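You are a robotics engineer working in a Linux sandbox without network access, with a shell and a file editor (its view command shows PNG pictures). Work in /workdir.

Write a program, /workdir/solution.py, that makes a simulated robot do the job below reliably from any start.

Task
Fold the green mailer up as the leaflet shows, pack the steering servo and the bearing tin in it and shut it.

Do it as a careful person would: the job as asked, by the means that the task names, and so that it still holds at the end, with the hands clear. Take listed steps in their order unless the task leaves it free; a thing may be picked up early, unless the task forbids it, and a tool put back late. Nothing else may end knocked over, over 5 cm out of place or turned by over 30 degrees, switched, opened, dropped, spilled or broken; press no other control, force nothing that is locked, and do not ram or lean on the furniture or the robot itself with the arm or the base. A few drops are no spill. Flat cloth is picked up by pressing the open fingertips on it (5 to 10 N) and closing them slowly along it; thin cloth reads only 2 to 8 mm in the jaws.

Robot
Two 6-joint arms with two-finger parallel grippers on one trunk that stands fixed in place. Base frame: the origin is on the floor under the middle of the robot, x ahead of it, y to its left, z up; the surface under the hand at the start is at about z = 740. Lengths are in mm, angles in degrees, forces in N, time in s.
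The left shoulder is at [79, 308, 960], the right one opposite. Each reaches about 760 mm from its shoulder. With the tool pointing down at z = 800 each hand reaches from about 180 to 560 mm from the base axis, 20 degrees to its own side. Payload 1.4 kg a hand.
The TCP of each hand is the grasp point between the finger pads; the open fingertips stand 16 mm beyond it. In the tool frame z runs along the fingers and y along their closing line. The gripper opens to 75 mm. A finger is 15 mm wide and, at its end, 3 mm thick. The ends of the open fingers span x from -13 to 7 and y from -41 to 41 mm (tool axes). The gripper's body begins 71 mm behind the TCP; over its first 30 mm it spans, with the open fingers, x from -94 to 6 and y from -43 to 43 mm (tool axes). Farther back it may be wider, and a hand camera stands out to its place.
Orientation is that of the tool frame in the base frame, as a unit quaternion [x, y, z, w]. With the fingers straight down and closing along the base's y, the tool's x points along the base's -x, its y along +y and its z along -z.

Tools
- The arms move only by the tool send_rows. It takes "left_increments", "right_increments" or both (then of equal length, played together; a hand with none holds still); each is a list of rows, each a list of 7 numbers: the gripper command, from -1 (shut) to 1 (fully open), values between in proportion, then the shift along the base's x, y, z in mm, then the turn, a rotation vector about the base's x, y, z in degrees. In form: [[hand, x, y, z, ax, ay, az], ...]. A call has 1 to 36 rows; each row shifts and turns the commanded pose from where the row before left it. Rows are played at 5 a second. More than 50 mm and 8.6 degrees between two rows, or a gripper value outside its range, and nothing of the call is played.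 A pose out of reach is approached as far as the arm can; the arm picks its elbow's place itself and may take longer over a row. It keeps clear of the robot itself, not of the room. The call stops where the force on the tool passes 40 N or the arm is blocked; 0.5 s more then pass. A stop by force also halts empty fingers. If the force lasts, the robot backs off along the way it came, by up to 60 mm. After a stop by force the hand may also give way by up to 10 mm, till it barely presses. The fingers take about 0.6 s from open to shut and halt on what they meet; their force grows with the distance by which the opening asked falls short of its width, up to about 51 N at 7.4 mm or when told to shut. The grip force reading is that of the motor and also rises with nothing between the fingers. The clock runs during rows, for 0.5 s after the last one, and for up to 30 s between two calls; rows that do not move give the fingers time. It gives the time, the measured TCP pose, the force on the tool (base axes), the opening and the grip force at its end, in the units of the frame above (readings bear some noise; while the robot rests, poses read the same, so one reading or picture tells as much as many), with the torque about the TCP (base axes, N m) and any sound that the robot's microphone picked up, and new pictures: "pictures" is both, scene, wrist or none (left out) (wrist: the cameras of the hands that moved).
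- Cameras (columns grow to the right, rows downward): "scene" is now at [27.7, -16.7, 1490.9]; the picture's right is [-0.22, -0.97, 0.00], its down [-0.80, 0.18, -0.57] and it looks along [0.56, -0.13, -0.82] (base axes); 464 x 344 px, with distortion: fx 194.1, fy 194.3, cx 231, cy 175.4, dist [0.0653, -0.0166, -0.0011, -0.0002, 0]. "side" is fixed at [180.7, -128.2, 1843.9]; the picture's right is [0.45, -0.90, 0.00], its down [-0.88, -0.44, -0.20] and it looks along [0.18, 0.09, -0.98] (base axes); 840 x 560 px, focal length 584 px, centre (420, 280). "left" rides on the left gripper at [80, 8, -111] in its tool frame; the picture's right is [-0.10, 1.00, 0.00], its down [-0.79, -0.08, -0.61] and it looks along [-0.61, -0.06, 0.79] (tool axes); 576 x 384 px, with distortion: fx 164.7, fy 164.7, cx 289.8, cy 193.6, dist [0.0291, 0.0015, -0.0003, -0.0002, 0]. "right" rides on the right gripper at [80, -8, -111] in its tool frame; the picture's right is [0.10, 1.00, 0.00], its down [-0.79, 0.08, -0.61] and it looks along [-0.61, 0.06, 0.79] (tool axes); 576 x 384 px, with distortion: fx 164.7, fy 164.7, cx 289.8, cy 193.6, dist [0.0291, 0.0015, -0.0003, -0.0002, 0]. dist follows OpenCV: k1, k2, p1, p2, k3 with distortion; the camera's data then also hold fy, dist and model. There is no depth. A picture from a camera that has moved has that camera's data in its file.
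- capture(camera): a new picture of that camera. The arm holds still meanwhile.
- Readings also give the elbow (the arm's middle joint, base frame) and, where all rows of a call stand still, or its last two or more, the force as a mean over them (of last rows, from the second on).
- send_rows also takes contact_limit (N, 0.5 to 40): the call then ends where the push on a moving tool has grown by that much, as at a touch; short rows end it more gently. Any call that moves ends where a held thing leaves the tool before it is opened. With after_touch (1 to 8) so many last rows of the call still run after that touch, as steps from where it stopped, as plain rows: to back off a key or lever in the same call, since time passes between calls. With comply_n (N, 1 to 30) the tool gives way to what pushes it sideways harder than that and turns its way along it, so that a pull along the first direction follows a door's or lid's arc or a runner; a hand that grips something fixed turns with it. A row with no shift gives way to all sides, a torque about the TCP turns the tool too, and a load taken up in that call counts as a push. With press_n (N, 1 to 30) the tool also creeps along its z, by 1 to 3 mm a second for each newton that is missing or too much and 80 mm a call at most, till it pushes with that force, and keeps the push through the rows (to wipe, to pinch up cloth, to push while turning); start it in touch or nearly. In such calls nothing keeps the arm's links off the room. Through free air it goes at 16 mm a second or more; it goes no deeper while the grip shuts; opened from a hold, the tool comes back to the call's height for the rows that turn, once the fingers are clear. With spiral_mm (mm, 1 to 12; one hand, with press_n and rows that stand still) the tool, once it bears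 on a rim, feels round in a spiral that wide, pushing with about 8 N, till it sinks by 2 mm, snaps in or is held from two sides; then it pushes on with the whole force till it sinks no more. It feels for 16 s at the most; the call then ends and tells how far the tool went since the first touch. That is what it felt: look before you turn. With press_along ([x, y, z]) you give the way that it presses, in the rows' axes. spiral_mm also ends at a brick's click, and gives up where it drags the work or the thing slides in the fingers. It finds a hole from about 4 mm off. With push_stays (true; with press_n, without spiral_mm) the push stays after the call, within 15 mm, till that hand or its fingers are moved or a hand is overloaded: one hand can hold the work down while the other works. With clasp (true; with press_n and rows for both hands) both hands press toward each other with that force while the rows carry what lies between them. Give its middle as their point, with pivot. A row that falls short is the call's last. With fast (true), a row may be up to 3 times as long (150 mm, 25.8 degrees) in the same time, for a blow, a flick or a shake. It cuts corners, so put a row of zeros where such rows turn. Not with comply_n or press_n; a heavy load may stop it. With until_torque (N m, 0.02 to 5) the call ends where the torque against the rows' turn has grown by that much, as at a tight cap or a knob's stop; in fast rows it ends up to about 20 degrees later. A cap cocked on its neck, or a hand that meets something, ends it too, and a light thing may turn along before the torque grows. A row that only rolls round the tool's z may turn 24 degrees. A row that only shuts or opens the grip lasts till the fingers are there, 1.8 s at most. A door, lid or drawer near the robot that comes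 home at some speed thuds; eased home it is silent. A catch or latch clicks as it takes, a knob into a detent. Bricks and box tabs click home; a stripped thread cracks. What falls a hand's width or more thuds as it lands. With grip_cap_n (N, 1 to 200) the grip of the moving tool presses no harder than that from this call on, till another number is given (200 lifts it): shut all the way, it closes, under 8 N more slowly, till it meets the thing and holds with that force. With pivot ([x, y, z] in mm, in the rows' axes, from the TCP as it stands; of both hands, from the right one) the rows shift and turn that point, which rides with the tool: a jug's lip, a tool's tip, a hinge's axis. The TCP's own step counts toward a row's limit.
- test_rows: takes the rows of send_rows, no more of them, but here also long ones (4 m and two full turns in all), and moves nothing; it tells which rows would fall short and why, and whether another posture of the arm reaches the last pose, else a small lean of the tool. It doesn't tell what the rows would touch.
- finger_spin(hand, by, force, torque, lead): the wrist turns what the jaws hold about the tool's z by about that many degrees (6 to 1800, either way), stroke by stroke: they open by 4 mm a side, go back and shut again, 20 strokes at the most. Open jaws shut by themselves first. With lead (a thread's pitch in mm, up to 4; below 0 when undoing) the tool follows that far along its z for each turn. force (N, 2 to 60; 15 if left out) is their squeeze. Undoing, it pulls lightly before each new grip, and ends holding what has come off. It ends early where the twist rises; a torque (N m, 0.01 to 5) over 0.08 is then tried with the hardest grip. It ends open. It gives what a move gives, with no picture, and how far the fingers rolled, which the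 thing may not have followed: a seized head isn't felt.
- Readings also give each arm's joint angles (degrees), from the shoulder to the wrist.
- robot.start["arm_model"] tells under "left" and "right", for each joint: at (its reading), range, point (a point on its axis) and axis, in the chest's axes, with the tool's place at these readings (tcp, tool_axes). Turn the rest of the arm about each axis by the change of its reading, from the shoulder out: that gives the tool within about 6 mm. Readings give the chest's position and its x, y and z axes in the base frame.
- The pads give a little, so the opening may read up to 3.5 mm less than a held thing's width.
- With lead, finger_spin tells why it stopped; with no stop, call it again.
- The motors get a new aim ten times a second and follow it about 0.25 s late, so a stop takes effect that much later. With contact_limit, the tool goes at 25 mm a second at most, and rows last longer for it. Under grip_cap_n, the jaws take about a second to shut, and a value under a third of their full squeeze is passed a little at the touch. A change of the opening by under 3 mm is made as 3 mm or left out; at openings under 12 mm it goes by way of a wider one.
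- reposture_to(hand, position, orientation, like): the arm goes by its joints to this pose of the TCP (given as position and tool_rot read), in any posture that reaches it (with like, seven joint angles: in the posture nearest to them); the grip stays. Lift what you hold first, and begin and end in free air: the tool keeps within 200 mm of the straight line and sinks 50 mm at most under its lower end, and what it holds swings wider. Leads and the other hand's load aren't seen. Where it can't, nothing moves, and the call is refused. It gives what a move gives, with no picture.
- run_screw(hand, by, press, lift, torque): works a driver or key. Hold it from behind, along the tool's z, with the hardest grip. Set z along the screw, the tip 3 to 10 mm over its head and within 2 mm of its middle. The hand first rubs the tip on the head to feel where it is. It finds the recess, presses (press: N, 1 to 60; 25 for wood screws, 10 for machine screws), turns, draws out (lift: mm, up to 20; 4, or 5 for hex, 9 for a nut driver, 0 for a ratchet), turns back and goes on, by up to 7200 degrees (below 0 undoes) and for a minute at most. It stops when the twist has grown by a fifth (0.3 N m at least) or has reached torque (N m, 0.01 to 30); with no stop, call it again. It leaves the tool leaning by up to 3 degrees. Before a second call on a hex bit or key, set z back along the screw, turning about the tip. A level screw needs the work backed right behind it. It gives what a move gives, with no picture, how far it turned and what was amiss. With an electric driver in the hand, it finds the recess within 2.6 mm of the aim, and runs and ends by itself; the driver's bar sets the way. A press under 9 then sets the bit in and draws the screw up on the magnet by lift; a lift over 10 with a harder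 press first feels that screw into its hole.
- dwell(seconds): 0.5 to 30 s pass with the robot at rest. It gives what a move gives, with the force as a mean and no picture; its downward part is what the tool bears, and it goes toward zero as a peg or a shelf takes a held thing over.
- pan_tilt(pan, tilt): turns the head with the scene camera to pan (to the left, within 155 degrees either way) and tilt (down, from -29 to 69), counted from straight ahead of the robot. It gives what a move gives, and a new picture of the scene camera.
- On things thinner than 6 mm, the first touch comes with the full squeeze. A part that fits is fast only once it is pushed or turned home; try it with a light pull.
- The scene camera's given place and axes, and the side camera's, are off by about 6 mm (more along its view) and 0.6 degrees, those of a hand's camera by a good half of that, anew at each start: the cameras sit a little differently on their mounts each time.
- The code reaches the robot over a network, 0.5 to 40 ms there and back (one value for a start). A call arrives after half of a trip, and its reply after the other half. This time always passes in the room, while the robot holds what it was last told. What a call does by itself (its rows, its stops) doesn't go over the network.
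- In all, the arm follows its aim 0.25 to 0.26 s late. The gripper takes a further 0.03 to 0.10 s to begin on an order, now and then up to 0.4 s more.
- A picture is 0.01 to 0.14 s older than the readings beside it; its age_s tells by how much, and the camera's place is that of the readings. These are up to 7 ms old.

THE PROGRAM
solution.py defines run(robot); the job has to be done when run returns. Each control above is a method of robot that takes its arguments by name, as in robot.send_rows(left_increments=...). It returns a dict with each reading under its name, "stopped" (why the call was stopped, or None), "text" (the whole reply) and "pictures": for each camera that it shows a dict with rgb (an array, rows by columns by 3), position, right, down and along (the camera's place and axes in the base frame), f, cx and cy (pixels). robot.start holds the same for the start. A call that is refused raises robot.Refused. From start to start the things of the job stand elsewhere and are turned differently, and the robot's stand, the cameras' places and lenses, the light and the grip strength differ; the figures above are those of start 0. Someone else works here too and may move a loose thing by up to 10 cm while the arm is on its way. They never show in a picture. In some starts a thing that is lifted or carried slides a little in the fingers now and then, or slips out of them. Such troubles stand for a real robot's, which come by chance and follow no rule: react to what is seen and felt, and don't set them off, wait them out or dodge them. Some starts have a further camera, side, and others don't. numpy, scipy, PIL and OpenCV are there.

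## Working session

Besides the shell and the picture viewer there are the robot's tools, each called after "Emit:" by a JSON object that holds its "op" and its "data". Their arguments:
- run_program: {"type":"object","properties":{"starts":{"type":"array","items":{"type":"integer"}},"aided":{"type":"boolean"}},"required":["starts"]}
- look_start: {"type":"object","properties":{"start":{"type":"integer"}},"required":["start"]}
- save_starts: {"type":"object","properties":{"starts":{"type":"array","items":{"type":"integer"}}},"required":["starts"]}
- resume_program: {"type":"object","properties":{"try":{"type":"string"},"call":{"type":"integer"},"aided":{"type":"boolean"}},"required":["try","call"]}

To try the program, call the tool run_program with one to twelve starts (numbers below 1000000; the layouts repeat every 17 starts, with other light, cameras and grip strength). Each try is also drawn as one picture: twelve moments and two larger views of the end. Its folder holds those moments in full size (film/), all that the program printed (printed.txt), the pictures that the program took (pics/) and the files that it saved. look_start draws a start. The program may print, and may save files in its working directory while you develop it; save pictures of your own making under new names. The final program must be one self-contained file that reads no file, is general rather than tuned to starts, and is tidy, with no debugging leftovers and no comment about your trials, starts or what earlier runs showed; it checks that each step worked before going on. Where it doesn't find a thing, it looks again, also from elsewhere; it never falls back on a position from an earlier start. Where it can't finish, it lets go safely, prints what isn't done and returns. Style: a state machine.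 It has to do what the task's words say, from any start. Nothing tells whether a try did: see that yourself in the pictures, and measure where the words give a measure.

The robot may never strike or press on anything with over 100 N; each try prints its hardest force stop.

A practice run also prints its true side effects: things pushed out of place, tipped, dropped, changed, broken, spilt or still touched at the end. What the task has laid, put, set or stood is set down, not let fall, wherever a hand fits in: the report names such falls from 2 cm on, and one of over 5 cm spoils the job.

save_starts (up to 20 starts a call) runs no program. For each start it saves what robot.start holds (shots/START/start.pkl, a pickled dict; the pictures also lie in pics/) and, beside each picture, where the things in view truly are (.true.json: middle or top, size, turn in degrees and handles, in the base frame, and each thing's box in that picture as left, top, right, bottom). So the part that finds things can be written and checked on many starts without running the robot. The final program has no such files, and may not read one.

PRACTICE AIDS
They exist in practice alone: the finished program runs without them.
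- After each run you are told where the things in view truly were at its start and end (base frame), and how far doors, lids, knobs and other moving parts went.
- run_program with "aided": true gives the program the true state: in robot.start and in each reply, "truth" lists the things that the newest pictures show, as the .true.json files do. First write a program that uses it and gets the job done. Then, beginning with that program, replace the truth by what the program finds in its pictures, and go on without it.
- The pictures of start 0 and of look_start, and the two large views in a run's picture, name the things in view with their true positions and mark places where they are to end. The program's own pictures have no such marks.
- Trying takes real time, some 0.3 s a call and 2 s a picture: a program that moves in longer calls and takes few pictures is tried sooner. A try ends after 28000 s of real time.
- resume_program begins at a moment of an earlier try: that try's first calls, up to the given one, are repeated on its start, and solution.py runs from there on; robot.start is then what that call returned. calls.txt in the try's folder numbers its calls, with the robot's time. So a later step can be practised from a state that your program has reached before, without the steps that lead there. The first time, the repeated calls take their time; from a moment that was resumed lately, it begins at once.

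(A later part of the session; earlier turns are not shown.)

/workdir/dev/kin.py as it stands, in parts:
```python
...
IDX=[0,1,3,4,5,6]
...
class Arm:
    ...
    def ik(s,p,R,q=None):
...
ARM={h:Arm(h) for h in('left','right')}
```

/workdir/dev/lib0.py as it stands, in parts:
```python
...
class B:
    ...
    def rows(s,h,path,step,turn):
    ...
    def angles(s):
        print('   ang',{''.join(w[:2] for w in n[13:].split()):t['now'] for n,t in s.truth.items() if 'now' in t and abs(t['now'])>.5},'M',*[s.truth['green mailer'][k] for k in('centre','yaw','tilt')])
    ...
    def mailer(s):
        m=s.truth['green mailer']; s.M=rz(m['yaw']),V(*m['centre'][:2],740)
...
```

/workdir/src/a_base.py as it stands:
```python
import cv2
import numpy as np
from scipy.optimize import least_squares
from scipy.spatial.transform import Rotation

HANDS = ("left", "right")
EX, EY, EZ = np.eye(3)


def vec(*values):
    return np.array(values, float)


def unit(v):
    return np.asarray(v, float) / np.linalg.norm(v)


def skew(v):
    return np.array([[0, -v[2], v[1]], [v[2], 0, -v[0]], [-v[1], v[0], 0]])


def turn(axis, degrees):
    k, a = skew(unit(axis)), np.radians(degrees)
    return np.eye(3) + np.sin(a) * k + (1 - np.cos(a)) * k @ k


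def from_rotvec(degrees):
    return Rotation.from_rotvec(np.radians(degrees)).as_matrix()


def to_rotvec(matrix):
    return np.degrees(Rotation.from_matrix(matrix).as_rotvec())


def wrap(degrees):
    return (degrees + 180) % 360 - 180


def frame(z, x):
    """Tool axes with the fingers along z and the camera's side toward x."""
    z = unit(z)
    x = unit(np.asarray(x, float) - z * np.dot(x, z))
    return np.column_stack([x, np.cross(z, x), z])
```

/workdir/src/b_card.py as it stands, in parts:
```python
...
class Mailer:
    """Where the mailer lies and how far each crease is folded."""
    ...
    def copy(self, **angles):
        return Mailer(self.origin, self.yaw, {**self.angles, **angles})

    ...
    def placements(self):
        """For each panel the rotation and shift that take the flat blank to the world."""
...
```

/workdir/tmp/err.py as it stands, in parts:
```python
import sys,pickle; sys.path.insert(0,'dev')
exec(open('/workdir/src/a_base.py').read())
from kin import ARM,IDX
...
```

```bash
cd /workdir && cat > tmp/id4.py <<'E'
import sys,glob,pickle; sys.path.insert(0,'dev')
from kin import *
np.set_printoptions(precision=2,suppress=True,linewidth=170)
for run in ('011_start15','011_start4'):
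  L=pickle.load(open(f'runs/{run}/log.pkl','rb'))
  for h in ARM:
    A=ARM[h]; rows=[]
    for l in L[1:]:
        r=l['r']; q=np.array(r[h+'_joint angles'])[IDX]
        p=np.array(r[h+'_position']); R=Rot.from_quat(r[h+'_tool_rot']).as_matrix()
        qm=A.ik(p,R,q)[0]; qc=A.ik(*l['cmd'][h],q)[0]
        rows.append((l['tag'],qc,qm,q))
    if h=='left' and run[-2:]=='15':
        for i in range(1,19): print(rows[i][0].ljust(5),rows[i][1]-rows[i-1][1],rows[i][1]-rows[i][2],rows[i][2]-rows[i-1][2])
    for tag in('j4','j1','j0.5','dwell'):
        o=[]
        for i in range(3,len(rows)):
            if rows[i][0]==tag:
                k=i-(tag=='dwell'); o.append((np.sign(rows[k][1]-rows[k-1][1]),rows[i][1]-rows[i][2]))
        s,d=np.array(o).transpose(1,0,2)
        up=np.array([d[s[:,j]>0,j].mean() for j in range(6)]); dn=np.array([d[s[:,j]<0,j].mean() for j in range(6)])
        res=d-np.where(s>0,up,dn)
        print(run[4:],h[0],tag.ljust(5),'db',(up-dn)/2,'mid',(up+dn)/2,'sd',res.std(0))
E
python3 tmp/id4.py
```

```text
far   [ 11.87  37.18 -49.06  11.57 -18.03 -68.99] [ 0.53  1.56 -1.86  2.2  -1.07 -2.56] [ 10.71  34.89 -46.66   8.53 -17.75 -67.42]
j4    [ 4.  4. -4.  4.  4. -4.] [ 0.38  1.74 -2.12  1.52  1.06 -0.68] [ 4.15  3.82 -3.75  4.68  1.87 -5.88]
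j1    [ 1.  1. -1.  1.  1. -1.] [ 0.42  1.86 -2.14  1.43  1.   -0.74] [ 0.96  0.88 -0.98  1.09  1.07 -0.94]
j0.5  [ 0.5  0.5 -0.5  0.5  0.5 -0.5] [ 0.34  1.69 -1.96  1.24  0.6  -0.7 ] [ 0.58  0.67 -0.68  0.69  0.9  -0.53]
dwell [-0.  0. -0.  0. -0. -0.] [ 0.31  1.54 -1.61  1.04  0.6  -0.74] [ 0.03  0.15 -0.35  0.2  -0.    0.03]
rev   [-1.   -1.01  1.01 -1.01 -1.    1.  ] [-0.34  0.78 -1.07  0.52 -0.25  0.26] [-0.34 -0.25  0.47 -0.49 -0.15  0.01]
rev   [-1.   -0.99  0.98 -0.99 -1.    1.  ] [-0.45 -0.38  0.15 -0.39 -1.15  0.83] [-0.89  0.17 -0.23 -0.08 -0.09  0.43]
rev   [-1. -1.  1. -1. -1.  1.] [-0.33 -1.34  0.26 -0.61 -0.86  0.79] [-1.11 -0.04  0.89 -0.78 -1.29  1.04]
rev   [-1. -1.  1. -1. -1.  1.] [-0.29 -1.57  0.46 -0.69 -1.12  0.86] [-1.05 -0.77  0.8  -0.92 -0.74  0.93]
j4    [-4.  4.  4.  4. -4.  4.] [-0.34  1.25  0.24  1.23 -1.32  0.76] [-3.95  1.18  4.23  2.08 -3.8   4.1 ]
j1    [-1.  1.  1.  1. -1.  1.] [-0.27  1.41 -0.18  1.53 -1.09  0.75] [-1.07  0.84  1.41  0.7  -1.23  1.01]
j0.5  [-0.5  0.5  0.5  0.5 -0.5  0.5] [-0.39  1.41  0.16  1.41 -0.9   0.73] [-0.38  0.5   0.16  0.62 -0.69  0.52]
dwell [-0.  0.  0. -0.  0. -0.] [-0.31  1.2   0.21  1.08 -0.75  0.74] [-0.08  0.22 -0.05  0.33 -0.15 -0.  ]
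rev   [ 1.   -1.01 -0.99 -1.    1.   -1.  ] [ 0.36  0.31 -0.91  0.23  0.33 -0.18] [ 0.33 -0.12  0.13 -0.15 -0.08 -0.08]
rev   [ 1.   -0.99 -1.01 -1.    1.   -1.  ] [ 0.36 -0.77 -1.28 -0.56  0.94 -0.76] [ 1.    0.09 -0.64 -0.21  0.4  -0.42]
rev   [ 1. -1. -1. -1.  1. -1.] [ 0.37 -1.5  -1.45 -0.59  1.12 -0.91] [ 0.98 -0.27 -0.82 -0.97  0.82 -0.86]
rev   [ 1. -1. -1. -1.  1. -1.] [ 0.21 -1.63 -1.11 -0.75  0.93 -0.92] [ 1.16 -0.88 -1.35 -0.84  1.19 -0.99]
j4    [ 4.  4. -4.  4. -4. -4.] [ 0.41  1.95 -1.96  1.57 -1.19 -1.01] [ 3.81  0.42 -3.15  1.68 -1.88 -3.91]
start15 l j4    db [0.41 0.98 0.83 0.97 1.06 0.95] mid [-0.07  0.25 -0.69  0.36 -0.13 -0.13] sd [0.15 0.36 0.23 0.29 0.15 0.13]
start15 l j1    db [0.39 0.99 0.85 0.96 0.98 0.9 ] mid [-0.07  0.24 -0.6   0.23 -0.1  -0.09] sd [0.17 0.37 0.26 0.28 0.16 0.19]
start15 l j0.5  db [0.39 1.06 0.86 0.93 0.87 0.8 ] mid [-0.1   0.21 -0.57  0.19 -0.13 -0.08] sd [0.16 0.35 0.29 0.28 0.16 0.15]
start15 l dwell db [0.34 0.98 0.78 0.75 0.76 0.67] mid [-0.11  0.22 -0.58  0.22 -0.13 -0.09] sd [0.14 0.33 0.28 0.27 0.17 0.14]
start15 r j4    db [0.42 1.06 0.89 1.02 1.01 0.82] mid [-0.02 -0.22 -0.46  0.38 -0.09 -0.09] sd [0.19 0.24 0.24 0.26 0.16 0.18]
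start15 r j1    db [0.44 1.09 0.95 0.99 0.94 0.77] mid [-0.06 -0.21 -0.42  0.36 -0.15 -0.16] sd [0.14 0.21 0.16 0.26 0.17 0.19]
start15 r j0.5  db [0.42 1.06 0.94 0.92 0.87 0.7 ] mid [-0.   -0.28 -0.37  0.29 -0.08 -0.14] sd [0.17 0.3  0.2  0.24 0.19 0.17]
start15 r dwell db [0.35 1.   0.87 0.8  0.75 0.57] mid [-0.01 -0.26 -0.38  0.27 -0.1  -0.14] sd [0.17 0.28 0.21 0.24 0.17 0.13]
start4 l j4    db [0.34 1.02 0.85 1.02 1.05 0.86] mid [-0.05 -0.27  0.01 -0.06  0.09 -0.11] sd [0.11 0.33 0.37 0.31 0.21 0.17]
start4 l j1    db [0.36 1.13 0.84 1.04 0.99 0.81] mid [-0.13 -0.26 -0.11 -0.03 -0.03 -0.14] sd [0.13 0.22 0.25 0.23 0.18 0.14]
start4 l j0.5  db [0.32 1.18 0.86 0.84 0.9  0.63] mid [-0.12 -0.3  -0.01 -0.1  -0.03 -0.1 ] sd [0.13 0.23 0.29 0.2  0.2  0.14]
start4 l dwell db [0.28 1.12 0.78 0.72 0.78 0.51] mid [-0.12 -0.26 -0.04 -0.12 -0.03 -0.11] sd [0.13 0.28 0.3  0.25 0.21 0.17]
start4 r j4    db [0.39 1.11 0.85 1.   1.03 0.75] mid [ 0.08 -0.4   0.1   0.07 -0.11 -0.14] sd [0.17 0.3  0.23 0.24 0.16 0.17]
start4 r j1    db [0.36 1.09 0.87 0.98 0.93 0.7 ] mid [ 0.09 -0.38  0.08  0.09 -0.08 -0.12] sd [0.17 0.29 0.19 0.22 0.15 0.24]
start4 r j0.5  db [0.38 1.1  0.88 0.94 0.83 0.56] mid [ 0.07 -0.4   0.07  0.09 -0.08 -0.08] sd [0.15 0.3  0.26 0.28 0.17 0.16]
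start4 r dwell db [0.33 1.03 0.82 0.81 0.73 0.48] mid [ 0.08 -0.39  0.09  0.07 -0.1  -0.11] sd [0.16 0.24 0.23 0.28 0.17 0.17]
```

```bash
cd /workdir && for r in 005 007 008; do echo == $r; cut -c1-170 runs/${r}_start15/printed.txt | tail -32; done
```

```text
== 005
2 dn r tip (213,-3,48) e (5,-3,11) F (1,0,1) w75 
5 press l tip (9,5,3) e (0,0,-8) F (-5,-2,6) w0 
9, 0.98, 1.37]
right_wrist_torque: [-0.03, 0.0, 0.03]
right_gripper_width: 75.0
right_grasp_force: 0.2
right_joint angles: [-6.9, 60.2, 0.0, 71.1, 70.4, 49.5, -32.0]
right_elbow: [307.1, -330.1, 1091.0]
left joints allow a turn about the tool's z of: [190.0, -50.0]
chest position: [0.1, 0.1, 959.9]
chest axes: [[1.0, 0.0, 0.0001], [0.0, 1.0, 0.0], [-0.0001, 0.0, 1.0]]
head pan, tilt: [-12.8, 62.3]
6 press r tip (207,-0,17) e (3,-6,8) F (-3,-5,2) w75 
   ang {} M [[370.0, -54.0, 741.0], -72.0, 0]
7 slide r tip (205,2,16) e (13,-3,8) F (8,3,4) w75 
   ang {} M [[372.0, -58.0, 741.0], -72.0, 0]
8 slide r tip (203,7,16) e (23,1,8) F (10,3,6) w75 
   ang {} M [[372.0, -60.0, 741.0], -72.0, 0]
9 slide r tip (200,12,16) e (32,6,8) F (12,4,6) w75 
   ang {} M [[372.0, -60.0, 741.0], -72.0, 0]
10 slide r tip (197,13,16) e (40,7,8) F (14,3,8) w75 
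   ang {} M [[372.0, -59.0, 741.0], -72.0, 0]
11 lift r tip (194,14,17) e (40,8,-0) F (13,4,5) w75 
   ang {} M [[371.0, -56.0, 741.0], -72.0, 0]
12 lift r tip (192,14,17) e (41,8,-9) F (13,4,3) w75 
   ang {} M [[371.0, -55.0, 741.0], -72.0, 0]
13 lift r tip (191,14,18) e (43,8,-17) F (13,4,-1) w75 
   ang {} M [[371.0, -55.0, 741.0], -72.0, 0]
14 lift r tip (190,14,19) e (45,8,-24) F (13,4,-2) w75 
   ang {} M [[371.0, -55.0, 741.0], -72.0, 0]
15 lift r tip (187,16,29) e (45,10,-24) F (11,2,-1) w75 
   ang {'right inner wall': 4.4, 'right wall top': 4.0} M [[371.0, -53.0, 741.0], -72.0, 0]
== 007
16 lift r tip (174,9,33) e (47,9,-21) F (13,3,0) w75 
   ang {'right inner wall': 6.9, 'right wall top': 6.3} M [[370.0, -52.0, 741.0], -72.0, 0]
17 lift r tip (172,9,38) e (48,9,-19) F (14,4,1) w75 
   ang {'right inner wall': 9.5, 'right wall top': 8.6} M [[370.0, -52.0, 741.0], -72.0, 0]
18 lift r tip (169,10,42) e (49,10,-16) F (15,3,1) w75 
   ang {'right inner wall': 12.1, 'right wall top': 10.7} M [[370.0, -51.0, 741.0], -72.0, 0]
19 lift r tip (165,10,48) e (50,10,-13) F (14,3,4) w75 
   ang {'right inner wall': 15.7, 'right wall top': 13.0} M [[370.0, -51.0, 741.0], -72.0, 0]
20 lift r tip (144,11,66) e (44,11,5) F (11,2,11) w75 
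   ang {'right inner wall': 54.2, 'right wall top': 5.1} M [[370.0, -50.0, 741.0], -72.0, 0]
21 lift r tip (89,0,61) e (5,1,-1) F (2,2,0) w75 
   ang {'right inner wall': 38.1} M [[370.0, -51.0, 741.0], -72.0, 0]
22 lift r tip (73,-3,54) e (4,-2,-8) F (2,4,-1) w75 
   ang {'right inner wall': 38.1} M [[370.0, -51.0, 741.0], -72.0, 0]
24 back r tip (198,7,77) e (-4,6,4) F (-3,-5,0) w75 
   ang {'right inner wall': 38.1} M [[370.0, -51.0, 741.0], -72.0, 0]
   ang {'right inner wall': 38.1} M [[371.0, -52.0, 741.0], -72.0, 0]
== 008
25 dn r tip (206,-0,55) e (-6,-0,7) F (-4,-6,1) w75 
26 push r tip (148,-5,43) e (6,-4,-10) F (4,6,-2) w75 
   ang {'right inner wall': 44.2, 'right wall top': 2.4, 'right outer wall': 3.2} M [[371.0, -52.0, 741.0], -72.0, 0]
27 back r tip (183,3,61) e (-4,3,4) F (-3,-6,0) w75 
   ang {'right inner wall': 38.1, 'right wall top': 1.3} M [[371.0, -52.0, 741.0], -72.0, 0]
28 push r tip (140,0,72) e (13,0,14) F (6,4,8) w75 
   ang {'right inner wall': 75.7, 'right wall top': 0.6} M [[371.0, -52.0, 741.0], -72.0, 0]
29 back r tip (184,5,63) e (-4,5,6) F (-3,-6,0) w75 
   ang {'right inner wall': 39.0, 'right wall top': 1.1} M [[371.0, -52.0, 741.0], -72.0, 0]
30 push r tip (119,3,61) e (7,3,4) F (3,1,1) w75 
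   ang {'right inner wall': 83.6, 'right wall top': 10.4, 'right outer wall': 8.3} M [[371.0, -52.0, 741.0], -72.0, 0]
31 back r tip (183,7,64) e (-5,6,7) F (-4,-6,0) w75 
   ang {'right inner wall': 41.8, 'right wall top': 1.2} M [[371.0, -52.0, 741.0], -72.0, 0]
32 push r tip (106,1,50) e (9,1,-8) F (5,4,-1) w75 
   ang {'right inner wall': 114.6, 'right wall top': 10.8, 'right outer wall': 4.9} M [[371.0, -52.0, 741.0], -72.0, 0]
33 back r tip (184,7,64) e (-4,6,6) F (-3,-6,1) w75 
   ang {'right inner wall': 56.9, 'right wall top': 1.4, 'right outer wall': 0.9} M [[371.0, -52.0, 741.0], -72.0, 0]
34 push r tip (92,-1,44) e (10,-1,-8) F (4,4,-2) w75 
   ang {'right inner wall': 138.4, 'right wall top': 8.6, 'right outer wall': 1.7} M [[371.0, -52.0, 741.0], -72.0, 0]
35 back r tip (183,5,65) e (-5,5,8) F (-3,-6,1) w75 
   ang {'right inner wall': 70.1, 'right wall top': 1.4} M [[371.0, -52.0, 741.0], -72.0, 0]
36 push r tip (84,-2,33) e (11,-1,-4) F (5,4,0) w75 
   ang {'right inner wall': 154.6, 'right wall top': 12.4} M [[371.0, -52.0, 741.0], -72.0, 0]
37 back r tip (185,6,65) e (-3,6,7) F (-3,-6,1) w75 
   ang {'right inner wall': 81.2, 'right wall top': 1.4} M [[371.0, -53.0, 741.0], -72.0, 0]
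```

```bash
cd /workdir
cat > src/c_arm.py <<'E'
# ------------------------------------------------------------------ the arms

JOINTS = [0, 1, 3, 4, 5, 6]
STIFFNESS = np.radians(vec(80, 80, 80, 15, 15, 10)) * 1000  # N mm for each degree
DEADBAND = vec(0.37, 1.05, 0.86, 0.95, 0.92, 0.72)  # degrees that a joint trails by friction
BACKLASH = vec(0.2, 0.08, 0.04, 0.07, 0.07, 0.09)
TIP = vec(-1, 0, 16)  # midway between the fingertips, in the tool frame

# How an arm truly stands: joint offsets, sag of joints 2, 4 and 5, shift and tilt of the
# shoulder, shift and turn of the hand's camera. What is expected, and how far it may be off.
ERRORS_EXPECTED = vec(*[0] * 6, 0.07, 0.35, -0.45, 0, 0, 0, 0, -0.2, *[0] * 6)
ERRORS_SPREAD = vec(1, 1, 1, 4, 3, 4, 0.03, 0.2, 0.2, 20, 4, 4, 0.15, 0.2, 3, 3, 3, 0.3, 0.3, 0.3)


def turns(axis, degrees):
    k, a = skew(axis), np.radians(degrees)[:, None, None]
    return np.eye(3) + np.sin(a) * k + (1 - np.cos(a)) * (k @ k)


class Arm:
    """Kinematics of one arm. Joint angles come as rows; poses are those of TIP."""

    def __init__(self, hand, start):
        model, chest = start["arm_model"][hand], vec(*start["chest position"])
        self.hand = hand
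        self.at = vec(*model["at"])[JOINTS]
        self.limits = np.array(model["range"])[JOINTS]
        self.points = np.array(model["point"])[JOINTS] + chest
        self.axes = [unit(a) for a in np.array(model["axis"])[JOINTS]]
        self.tool = Rotation.from_matrix(np.transpose(model["tool_axes"])).as_matrix()
        self.tip = model["tcp"] + chest + self.tool @ TIP
        tip, axes = self.read_pose(start)
        camera = View(start["pictures"][hand])
        self.mount = axes.T @ (camera.position - tip), axes.T @ camera.axes
        self.errors = ERRORS_EXPECTED.copy()

    def read_pose(self, reply):
        axes = Rotation.from_quat(reply[self.hand + "_tool_rot"]).as_matrix()
        return reply[self.hand + "_position"] + axes @ TIP, axes

    def chain(self, q):
        """Tip, tool axes, and each joint's place and axis for an arm without errors."""
        rot, shift = np.tile(np.eye(3), (len(q), 1, 1)), np.zeros((len(q), 3))
        places, axes = [], []
        for point, axis, angle in zip(self.points, self.axes, (q - self.at).T):
            places.append(rot @ point + shift)
            axes.append(rot @ axis)
            rot = rot @ turns(axis, angle)
            shift = places[-1] - rot @ point
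        return rot @ self.tip + shift, rot @ self.tool, np.stack(places, 1), np.stack(axes, 1)

    def unchain(self, tips, tools):
        """Joint angles for poses of an arm without errors, and the room left to the joints' ends."""
        q = np.tile(vec(0, 35, 85, 55, 90, 0), (len(tips), 1))
        out = tips - 150 * tools[:, :, 2] - self.points[0]
        q[:, 0] = np.degrees(np.arctan2(out[:, 1], out[:, 0])) * self.axes[0][2]
        for _ in range(60):
            tip, tool, places, axes = self.chain(q)
            miss = np.hstack([tips - tip, 200 * np.radians(to_rotvec(tools @ tool.transpose(0, 2, 1)))])
            if abs(miss).max() < 0.01:
                break
            jac = np.concatenate([np.cross(axes, tip[:, None] - places), 200 * axes], 2)
            normal = jac @ jac.transpose(0, 2, 1) + 25 * np.eye(6)
            step = np.degrees(np.linalg.solve(normal, jac @ miss[..., None]))[..., 0]
            q += step / np.maximum(1, abs(step).max(1, keepdims=True) / 20)
        q[:, 5] = wrap(q[:, 5])
        room = np.minimum(q - self.limits[:, 0], self.limits[:, 1] - q).min(1)
        return q, np.where(abs(miss).max(1) < 0.5, room, -99)

    def sag(self, q):
        tip, tool, places, axes = self.chain(q)
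        middles = np.concatenate([(places[:, 1:5] + places[:, 2:]) / 2, (tip + tool @ vec(-40, 0, -106))[:, None]], 1)
        weights = vec(1.5, 1, 0.45, 0.4, 0.7)[:, None] * -9.81e-3 * EZ
        bent = np.zeros_like(q)
        for j, give in zip((1, 3, 4), self.errors[6:9]):
            moment = np.cross(middles[:, j - 1:] - places[:, j, None], weights[j - 1:]).sum(1)
            bent[:, j] = give * (moment * axes[:, j]).sum(1)
        return bent

    def shoulder(self):
        tilt = from_rotvec([*self.errors[12:14], 0])
        return tilt, self.errors[9:12] + self.points[0] - tilt @ self.points[0]

    def pose(self, q):
        """Where the hand truly is at these motor angles."""
        tip, tool, _, _ = self.chain(q + self.errors[:6] + self.sag(q))
        tilt, shift = self.shoulder()
        return tip @ tilt.T + shift, tilt @ tool

    def camera(self, q):
        tip, tool = self.pose(q)
        return tip + tool @ (self.mount[0] + self.errors[14:17]), tool @ from_rotvec(self.errors[17:]) @ self.mount[1]

    def solve(self, tips, tools):
        """Motor angles that truly put the hand at these poses, and the room left to the joints' ends."""
        tilt, shift = self.shoulder()
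        q, room = self.unchain((np.array(tips) - shift) @ tilt, tilt.T @ np.array(tools))
        q = q - self.errors[:6] - self.sag(q)
        return q, np.where(room > -99, np.minimum(q - self.limits[:, 0], self.limits[:, 1] - q).min(1), room)

    def strain(self, q, forces):
        """How far the command has to lead each joint for the tip to push with these forces."""
        tip, _, places, axes = self.chain(q)
        return (np.cross(axes, tip[:, None] - places) @ forces[..., None])[..., 0] / STIFFNESS


E
cat > src/d_sight.py <<'E'
# ------------------------------------------------------------------ seeing

class View:
    """A picture with its camera."""

    def __init__(self, picture):
        self.position = np.array(picture["position"], float)
        self.axes = Rotation.from_matrix(np.transpose([picture[k] for k in ("right", "down", "along")])).as_matrix()
        self.focal = vec(picture["f"], picture.get("fy", picture["f"]))
        self.centre = vec(picture["cx"], picture["cy"])
        self.dist = np.array(picture.get("dist", np.zeros(5)), float)
        self.rgb = picture["rgb"].astype(np.float32)
        self.size = vec(*self.rgb.shape[1::-1])
        soft = cv2.GaussianBlur(self.rgb, (0, 0), 0.8)
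        total = soft.sum(-1) + 25
        self.green = (soft[..., 1] - soft[..., 0]) / total
        self.warm = (soft[..., 0] - soft[..., 2]) / total
        self.red = self.rgb[..., 0].copy()

    def project(self, points):
        own = (points - self.position) @ self.axes
        flat = own[..., :2] / np.maximum(own[..., 2:], 5)
        r2 = np.minimum((flat * flat).sum(-1, keepdims=True), 6)
        k1, k2, p1, p2, _ = self.dist
        bent = flat * (1 + k1 * r2 + k2 * r2 * r2 + 2 * (flat @ vec(p2, p1))[..., None]) + r2 * vec(p2, p1)
        return np.clip(bent * self.focal + self.centre, -4000, 4000)

    def shows(self, points, margin=3):
        pixels = self.project(points)
        own = (points - self.position) @ self.axes
        inside = ((pixels > margin) & (pixels < self.size - 1 - margin)).all(-1)
        return inside & (own[..., 2] > 20) & (np.hypot(own[..., 0], own[..., 1]) < 2.2 * own[..., 2])

    def gradient(self, points, normals):
        """Pixels that each point's image moves along its normal for a millimetre along x, y and z."""
        here = self.project(points)
        return np.stack([((self.project(points + 0.1 * e) - here) * normals).sum(1) * 10 for e in np.eye(3)], 1)


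def sample(image, pixels):
    return cv2.remap(image, pixels.astype(np.float32), None, cv2.INTER_LINEAR, borderValue=0)


def cover(mailer, view):
    """The pixels that the mailer covers, at twice the picture's size."""
    mask = np.zeros((int(view.size[1] * 2), int(view.size[0] * 2)), np.uint8)
    for name, (rot, shift) in mailer.placements().items():
        faces = [view.project((OUTLINES[name] + z * EZ) @ rot.T + shift) for z in (0, CARD)]
        a, b = [np.round((face * 2 + 0.5) * 8).astype(np.int32) for face in faces]
        for polygon in [a, b, *np.stack([a, np.roll(a, 1, 0), np.roll(b, 1, 0), b], 1)]:
            cv2.fillPoly(mask, [polygon], 255, shift=3)
    return mask


def silhouette(mailer, view):
    """Points on the mailer's outline in the picture: panel, place, pixel and outward normal."""
    mask, found = cover(mailer, view), []
    for index, (name, (rot, shift)) in enumerate(mailer.placements().items()):
        points, tangents = EDGES[name]
        low, tangents = points @ rot.T + shift, tangents @ rot.T
        high = low + CARD * rot[:, 2]
        at_low, at_high = view.project(low), view.project(high)
        normals = (view.project(low + 0.5 * tangents) - at_low)[:, ::-1] * [1, -1]
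        normals /= np.linalg.norm(normals, axis=1, keepdims=True) + 1e-9
        outward = view.project(low + 0.5 * np.cross(tangents, rot[:, 2])) - at_low
        normals *= np.sign((outward * normals).sum(1, keepdims=True))
        upper = ((at_high - at_low) * normals).sum(1, keepdims=True) > 0
        places, pixels = np.where(upper, high, low), np.where(upper, at_high, at_low)
        beyond = pixels[:, None] + normals[:, None] * vec(1.2, 2.5, 4)[:, None]
        keep = view.shows(places) & (sample(mask, beyond * 2 + 0.5) < 60).all(1)
        found.append((np.full(keep.sum(), index), places[keep], pixels[keep], normals[keep]))
    return [np.concatenate(part) for part in zip(*found)]


def find_outline(view, pixels, normals, reach):
    """How far along each normal green card gives way to the table, and whether it does."""
    steps = np.arange(-reach - 3, reach + 3.01, 0.5)
    line = pixels[:, None] + normals[:, None] * steps[:, None]
    green, warm, red = [sample(image, line) for image in (view.green, view.warm, view.red)]
    card, table = green > 0.025, (green < 0) & (warm > 0.05)
    c = np.arange(6, len(steps) - 6)
    rise = red[:, c + 1] - red[:, c - 1]
    edge = (card[:, c - 6] | card[:, c - 4]) & table[:, c + 4] & table[:, c + 6]
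    edge &= (rise >= np.roll(rise, 1, 1)) & (rise >= np.roll(rise, -1, 1))
    edge &= (rise > 0.2 * (red[:, c + 5] - red[:, c - 5])) & (red[:, c + 5] > 1.25 * red[:, c - 5])
    nearest = c[np.where(edge, abs(steps[c]), 1e3).argmin(1)]
    window = red[np.arange(len(pixels))[:, None], nearest[:, None] + np.arange(-5, 6)]
    dark, light = window[:, :2].mean(1, keepdims=True), window[:, -2:].mean(1, keepdims=True)
    share = np.clip((window[:, 2:-2] - dark) / np.maximum(light - dark, 1), 0, 1)
    return steps[nearest] + 1.75 - 0.5 * share.sum(1), edge.any(1)


def robust_step(jacobian, misses, scale, spread, drift):
    """A Gauss-Newton step that discounts outliers. The unknowns are already drift from their expected values."""
    prior, step = np.diag(1 / spread**2), np.zeros(len(spread))
    for widen in (3, 1, 1, 1, 1):
        weights = 0.25 / (scale**2 + ((misses - jacobian @ step) / widen) ** 2)
        information = jacobian.T @ (jacobian * weights[:, None]) + prior
        step = np.linalg.solve(information, jacobian.T @ (weights * misses) - prior @ drift)
    return step, information


def place_camera(mailer, view, reaches):
    """Moves the view's camera till the mailer's outline fits. Gives the fit's covariance, or None."""
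    position, axes, drift = view.position, view.axes, np.zeros(7)
    for reach in reaches:
        _, places, pixels, normals = silhouette(mailer, view)
        if len(places) < 60:
            return None
        misses, seen = find_outline(view, pixels, normals, reach)
        places, misses = places[seen], misses[seen] - drift[6]
        gradient = view.gradient(places, normals[seen])
        jacobian = np.hstack([-gradient, -np.radians(np.cross(places - view.position, gradient)), np.ones((len(places), 1))])
        step, information = robust_step(jacobian, misses, max(0.5, reach / 6), vec(15, 15, 15, 4, 4, 4, 0.3), drift)
        drift += step
        view.position, view.axes = position + drift[:3], from_rotvec(drift[3:6]) @ axes
    if (abs(misses - jacobian @ step) < 0.7).sum() < max(100, 0.7 * len(misses)):
        return None
    return np.linalg.inv(information)[:6, :6]


def top_view(view, image, height, pitch):
    """The image laid out on the level plane at that height: rows along x, columns along y."""
    grid = np.stack(np.meshgrid(np.arange(*FIELD[0], pitch), np.arange(*FIELD[1], pitch), [height], indexing="ij"), -1)[:, :, 0]
    pixels = np.where(view.shows(grid, 0)[..., None], view.project(grid), -9)
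    return sample(image, pixels)


def find_blank(view, table):
    """The flat blank's rough place, and the share of it that shows green."""
    pitch, half = 5, 62
    evidence = (view.green > 0.025).astype(np.float32) - ((view.green < 0) & (view.warm > 0.05))
    plan = np.pad(top_view(view, evidence, table + CARD, pitch), half)
    best = (-np.inf,)
    for yaw in range(-180, 180, 3):
        shape = np.zeros((2 * half + 1,) * 2, np.uint8)
        for outline in OUTLINES.values():
            cells = (outline @ turn(EZ, yaw).T)[:, 1::-1] / pitch + half
            cv2.fillPoly(shape, [np.round(cells * 8).astype(np.int32)], 1, shift=3)
        pattern = (2.0 * shape - cv2.dilate(shape, np.ones((7, 7)))).astype(np.float32)
        _, score, _, (column, row) = cv2.minMaxLoc(cv2.matchTemplate(plan, pattern, cv2.TM_CCORR))
        best = max(best, (score / abs(pattern).sum(), yaw, row, column))
    score, yaw, row, column = best
    return Mailer([FIELD[0][0] + row * pitch, FIELD[1][0] + column * pitch, table], yaw), score


E
python3 - <<'E'
import re
s=open('/workdir/src/a_base.py').read()
s=s.replace('EX, EY, EZ = np.eye(3)\n','EX, EY, EZ = np.eye(3)\nFIELD = ((0, 900), (-750, 750))  # the part of the room that is searched, in x and y\n')
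open('/workdir/src/a_base.py','w').write(s)
E
cat > dev/load.py <<'E'
import glob,pickle,sys,time
for f in sorted(glob.glob('/workdir/src/*.py')): exec(compile(open(f).read(),f,'exec'))
np.set_printoptions(precision=1,suppress=True,linewidth=170)
def shot(n): return pickle.load(open(f'/workdir/shots/{n}/start.pkl','rb'))
def things(n):
    import json; o={}
    for f in glob.glob(f'/workdir/shots/{n}/pics/*.true.json'):
        for t in json.load(open(f))['things']: o[t['name']]=t
    return o
E
cat > tmp/t1.py <<'E'
exec(open('/workdir/dev/load.py').read())
for n in range(17):
    s=shot(n); t=things(n); v=View(s['pictures']['scene']); t0=time.time(); m,sc=find_blank(v,740); M=t['green mailer']
    print(n,M['centre'][:2],M['yaw'],m.origin[:2]-M['centre'][:2],m.yaw-M['yaw'],'%.2f %.1fs'%(sc,time.time()-t0),[(k[:7],x['centre'][:2]) for k,x in t.items() if 'mailer' not in k and 'phase' not in k])
A=Arm('right',s); q=np.array(s['right_joint angles'])[JOINTS][None]; print(A.chain(q)[0],A.read_pose(s)[0],A.unchain(*A.chain(q)[:2]),q,A.mount)
E
python3 tmp/t1.py
```

```text
0 [383.0, -140.0] -120.0 [-8.  0.] 0.0 0.89 0.2s [('steerin', [473.0, 240.0]), ('bearing', [466.0, -376.0]), ('first l', [728.0, 412.0])]
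1 [347.0, -81.0] -75.0 [-2.  6.] 0.0 0.82 0.3s [('steerin', [400.0, 230.0]), ('bearing', [402.0, -412.0])]
2 [443.0, 142.0] -102.0 [7. 3.] 0.0 0.85 0.2s [('steerin', [431.0, 402.0]), ('bearing', [463.0, -229.0])]
3 [306.0, 51.0] -63.0 [ 4. -1.] 0.0 0.89 0.2s [('steerin', [428.0, 345.0]), ('bearing', [385.0, -256.0])]
4 [408.0, -49.0] -134.0 [ 2. -6.] -1.0 0.77 0.2s [('steerin', [515.0, 274.0]), ('bearing', [532.0, -377.0])]
5 [265.0, 93.0] -96.0 [-5.  2.] 0.0 0.73 0.2s [('steerin', [334.0, 384.0]), ('bearing', [353.0, -258.0])]
6 [451.0, -69.0] -84.0 [ 9. -6.] 0.0 0.94 0.2s [('steerin', [493.0, 266.0]), ('bearing', [521.0, -368.0])]
7 [460.0, 140.0] -36.0 [0. 0.] 0.0 0.91 0.2s [('steerin', [474.0, 420.0]), ('bearing', [490.0, -228.0])]
8 [407.0, -181.0] -108.0 [-7.  1.] 0.0 0.90 0.2s [('steerin', [484.0, 186.0]), ('bearing', [458.0, -413.0])]
9 [479.0, 57.0] -84.0 [-14. -12.] 0.0 0.81 0.2s [('steerin', [495.0, 320.0]), ('bearing', [527.0, -296.0])]
10 [473.0, -131.0] -64.0 [7. 6.] 1.0 0.89 0.2s [('steerin', [536.0, 174.0]), ('bearing', [562.0, -459.0])]
11 [440.0, 125.0] -70.0 [0. 5.] 1.0 0.90 0.2s [('steerin', [480.0, 342.0]), ('bearing', [436.0, -275.0])]
12 [471.0, 0.0] -78.0 [9. 5.] 0.0 0.92 0.2s [('steerin', [559.0, 279.0]), ('bearing', [525.0, -394.0])]
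13 [279.0, 63.0] -78.0 [-4. -3.] 0.0 0.80 0.2s [('steerin', [380.0, 336.0]), ('bearing', [379.0, -312.0])]
14 [299.0, -6.0] -118.0 [-4.  6.] 1.0 0.79 0.2s [('steerin', [337.0, 376.0]), ('bearing', [358.0, -277.0])]
15 [364.0, -44.0] -73.0 [-4. 14.] 1.0 0.86 0.2s [('steerin', [481.0, 223.0]), ('bearing', [467.0, -410.0])]
16 [246.0, -22.0] -122.0 [-6. -3.] -1.0 0.74 0.2s [('steerin', [349.0, 315.0]), ('bearing', [337.0, -327.0])]
[[ 360.5 -160.9  936. ]] [ 360.6 -161.   935.9] (array([[21.8, 21.7, 85. , 73. , 89.4, 21.5]]), array([15.])) [[21.8 21.7 85.  73.  89.4 21.5]] (array([  81.5,   -8.4, -126.5]), array([[ 0.1, -0.8, -0.6],
       [ 1. ,  0.1,  0.1],
       [-0. , -0.6,  0.8]]))
```

```bash
cd /workdir && python3 - <<'E'
import pickle,glob
seen=set()
for d in sorted(glob.glob('runs/0*')):
    try: L=pickle.load(open(d+'/log.pkl','rb'))
    except: continue
    for l in L:
        r=l['r']
        for k,v in r.items():
            if k.split('_')[0] in('left','right') or k in('time','text','pictures','truth','chest position','chest axes','head pan, tilt','arm_model') or 'joints allow' in k: continue
            if (k,str(v)[:40]) not in seen: seen.add((k,str(v)[:40])); print(d,k,'=>',v)
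        for line in r['text'].split('\n'):
            if not line.startswith(('left_','right_','time','chest','head','left joints','right joints')) and line[:25] not in seen: seen.add(line[:25]); print(d,'TEXT',line[:400])
E
head -5 runs/009_start15/calls.txt; tail -3 runs/009_start15/calls.txt | cut -c1-200; cat runs/009_start15/pics/045_right.json
```

```text
runs/002_start12 stopped => None
runs/002_start12 left hand out of reach, approached as far as the arm can => row 11 (row 11: the arm would meet the other arm; short by 15.0 mm and 7.0 degrees)
runs/002_start12 TEXT left hand out of reach, approached as far as the arm can: row 11 (row 11: the arm would meet the other arm; short by 15.0 mm and 7.0 degrees)
runs/002_start12 taken => 
runs/002_start12 TEXT taken
runs/002_start12 right hand out of reach, approached as far as the arm can => row 1 (row 1: the arm would meet the other arm; short by 2.0 mm and 7.0 degrees)
runs/002_start12 TEXT right hand out of reach, approached as far as the arm can: row 1 (row 1: the arm would meet the other arm; short by 2.0 mm and 7.0 degrees)
runs/003_start12 right hand out of reach, approached as far as the arm can => row 12 (row 12: joint 4 at its end (1 is at the shoulder); short by 16.0 mm and 1.0 degrees)
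runs/004_start15 left hand out of reach, approached as far as the arm can => row 23 (row 23: joint 6 at its end (1 is at the shoulder); short by 4.0 mm and 3.0 degrees)
1 3.0 s send_rows
2 4.3 s send_rows
3 5.2 s send_rows
4 6.2 s send_rows
5 7.7 s send_rows
55 182.1 s send_rows
56 212.6 s dwell
57 212.6 s capture
{"position": [381.6, -340.2, 885.6], "right": [-0.3154, 0.6369, 0.7036], "down": [0.855, -0.131, 0.5018], "along": [0.4118, 0.7598, -0.5032], "f": 164.7, "cx": 289.8, "cy": 193.6, "fy": 164.7, "dist": [0.0291, 0.0015, -0.0003, -0.0002, 0], "model": "radial", "age_s": 0.04}
```

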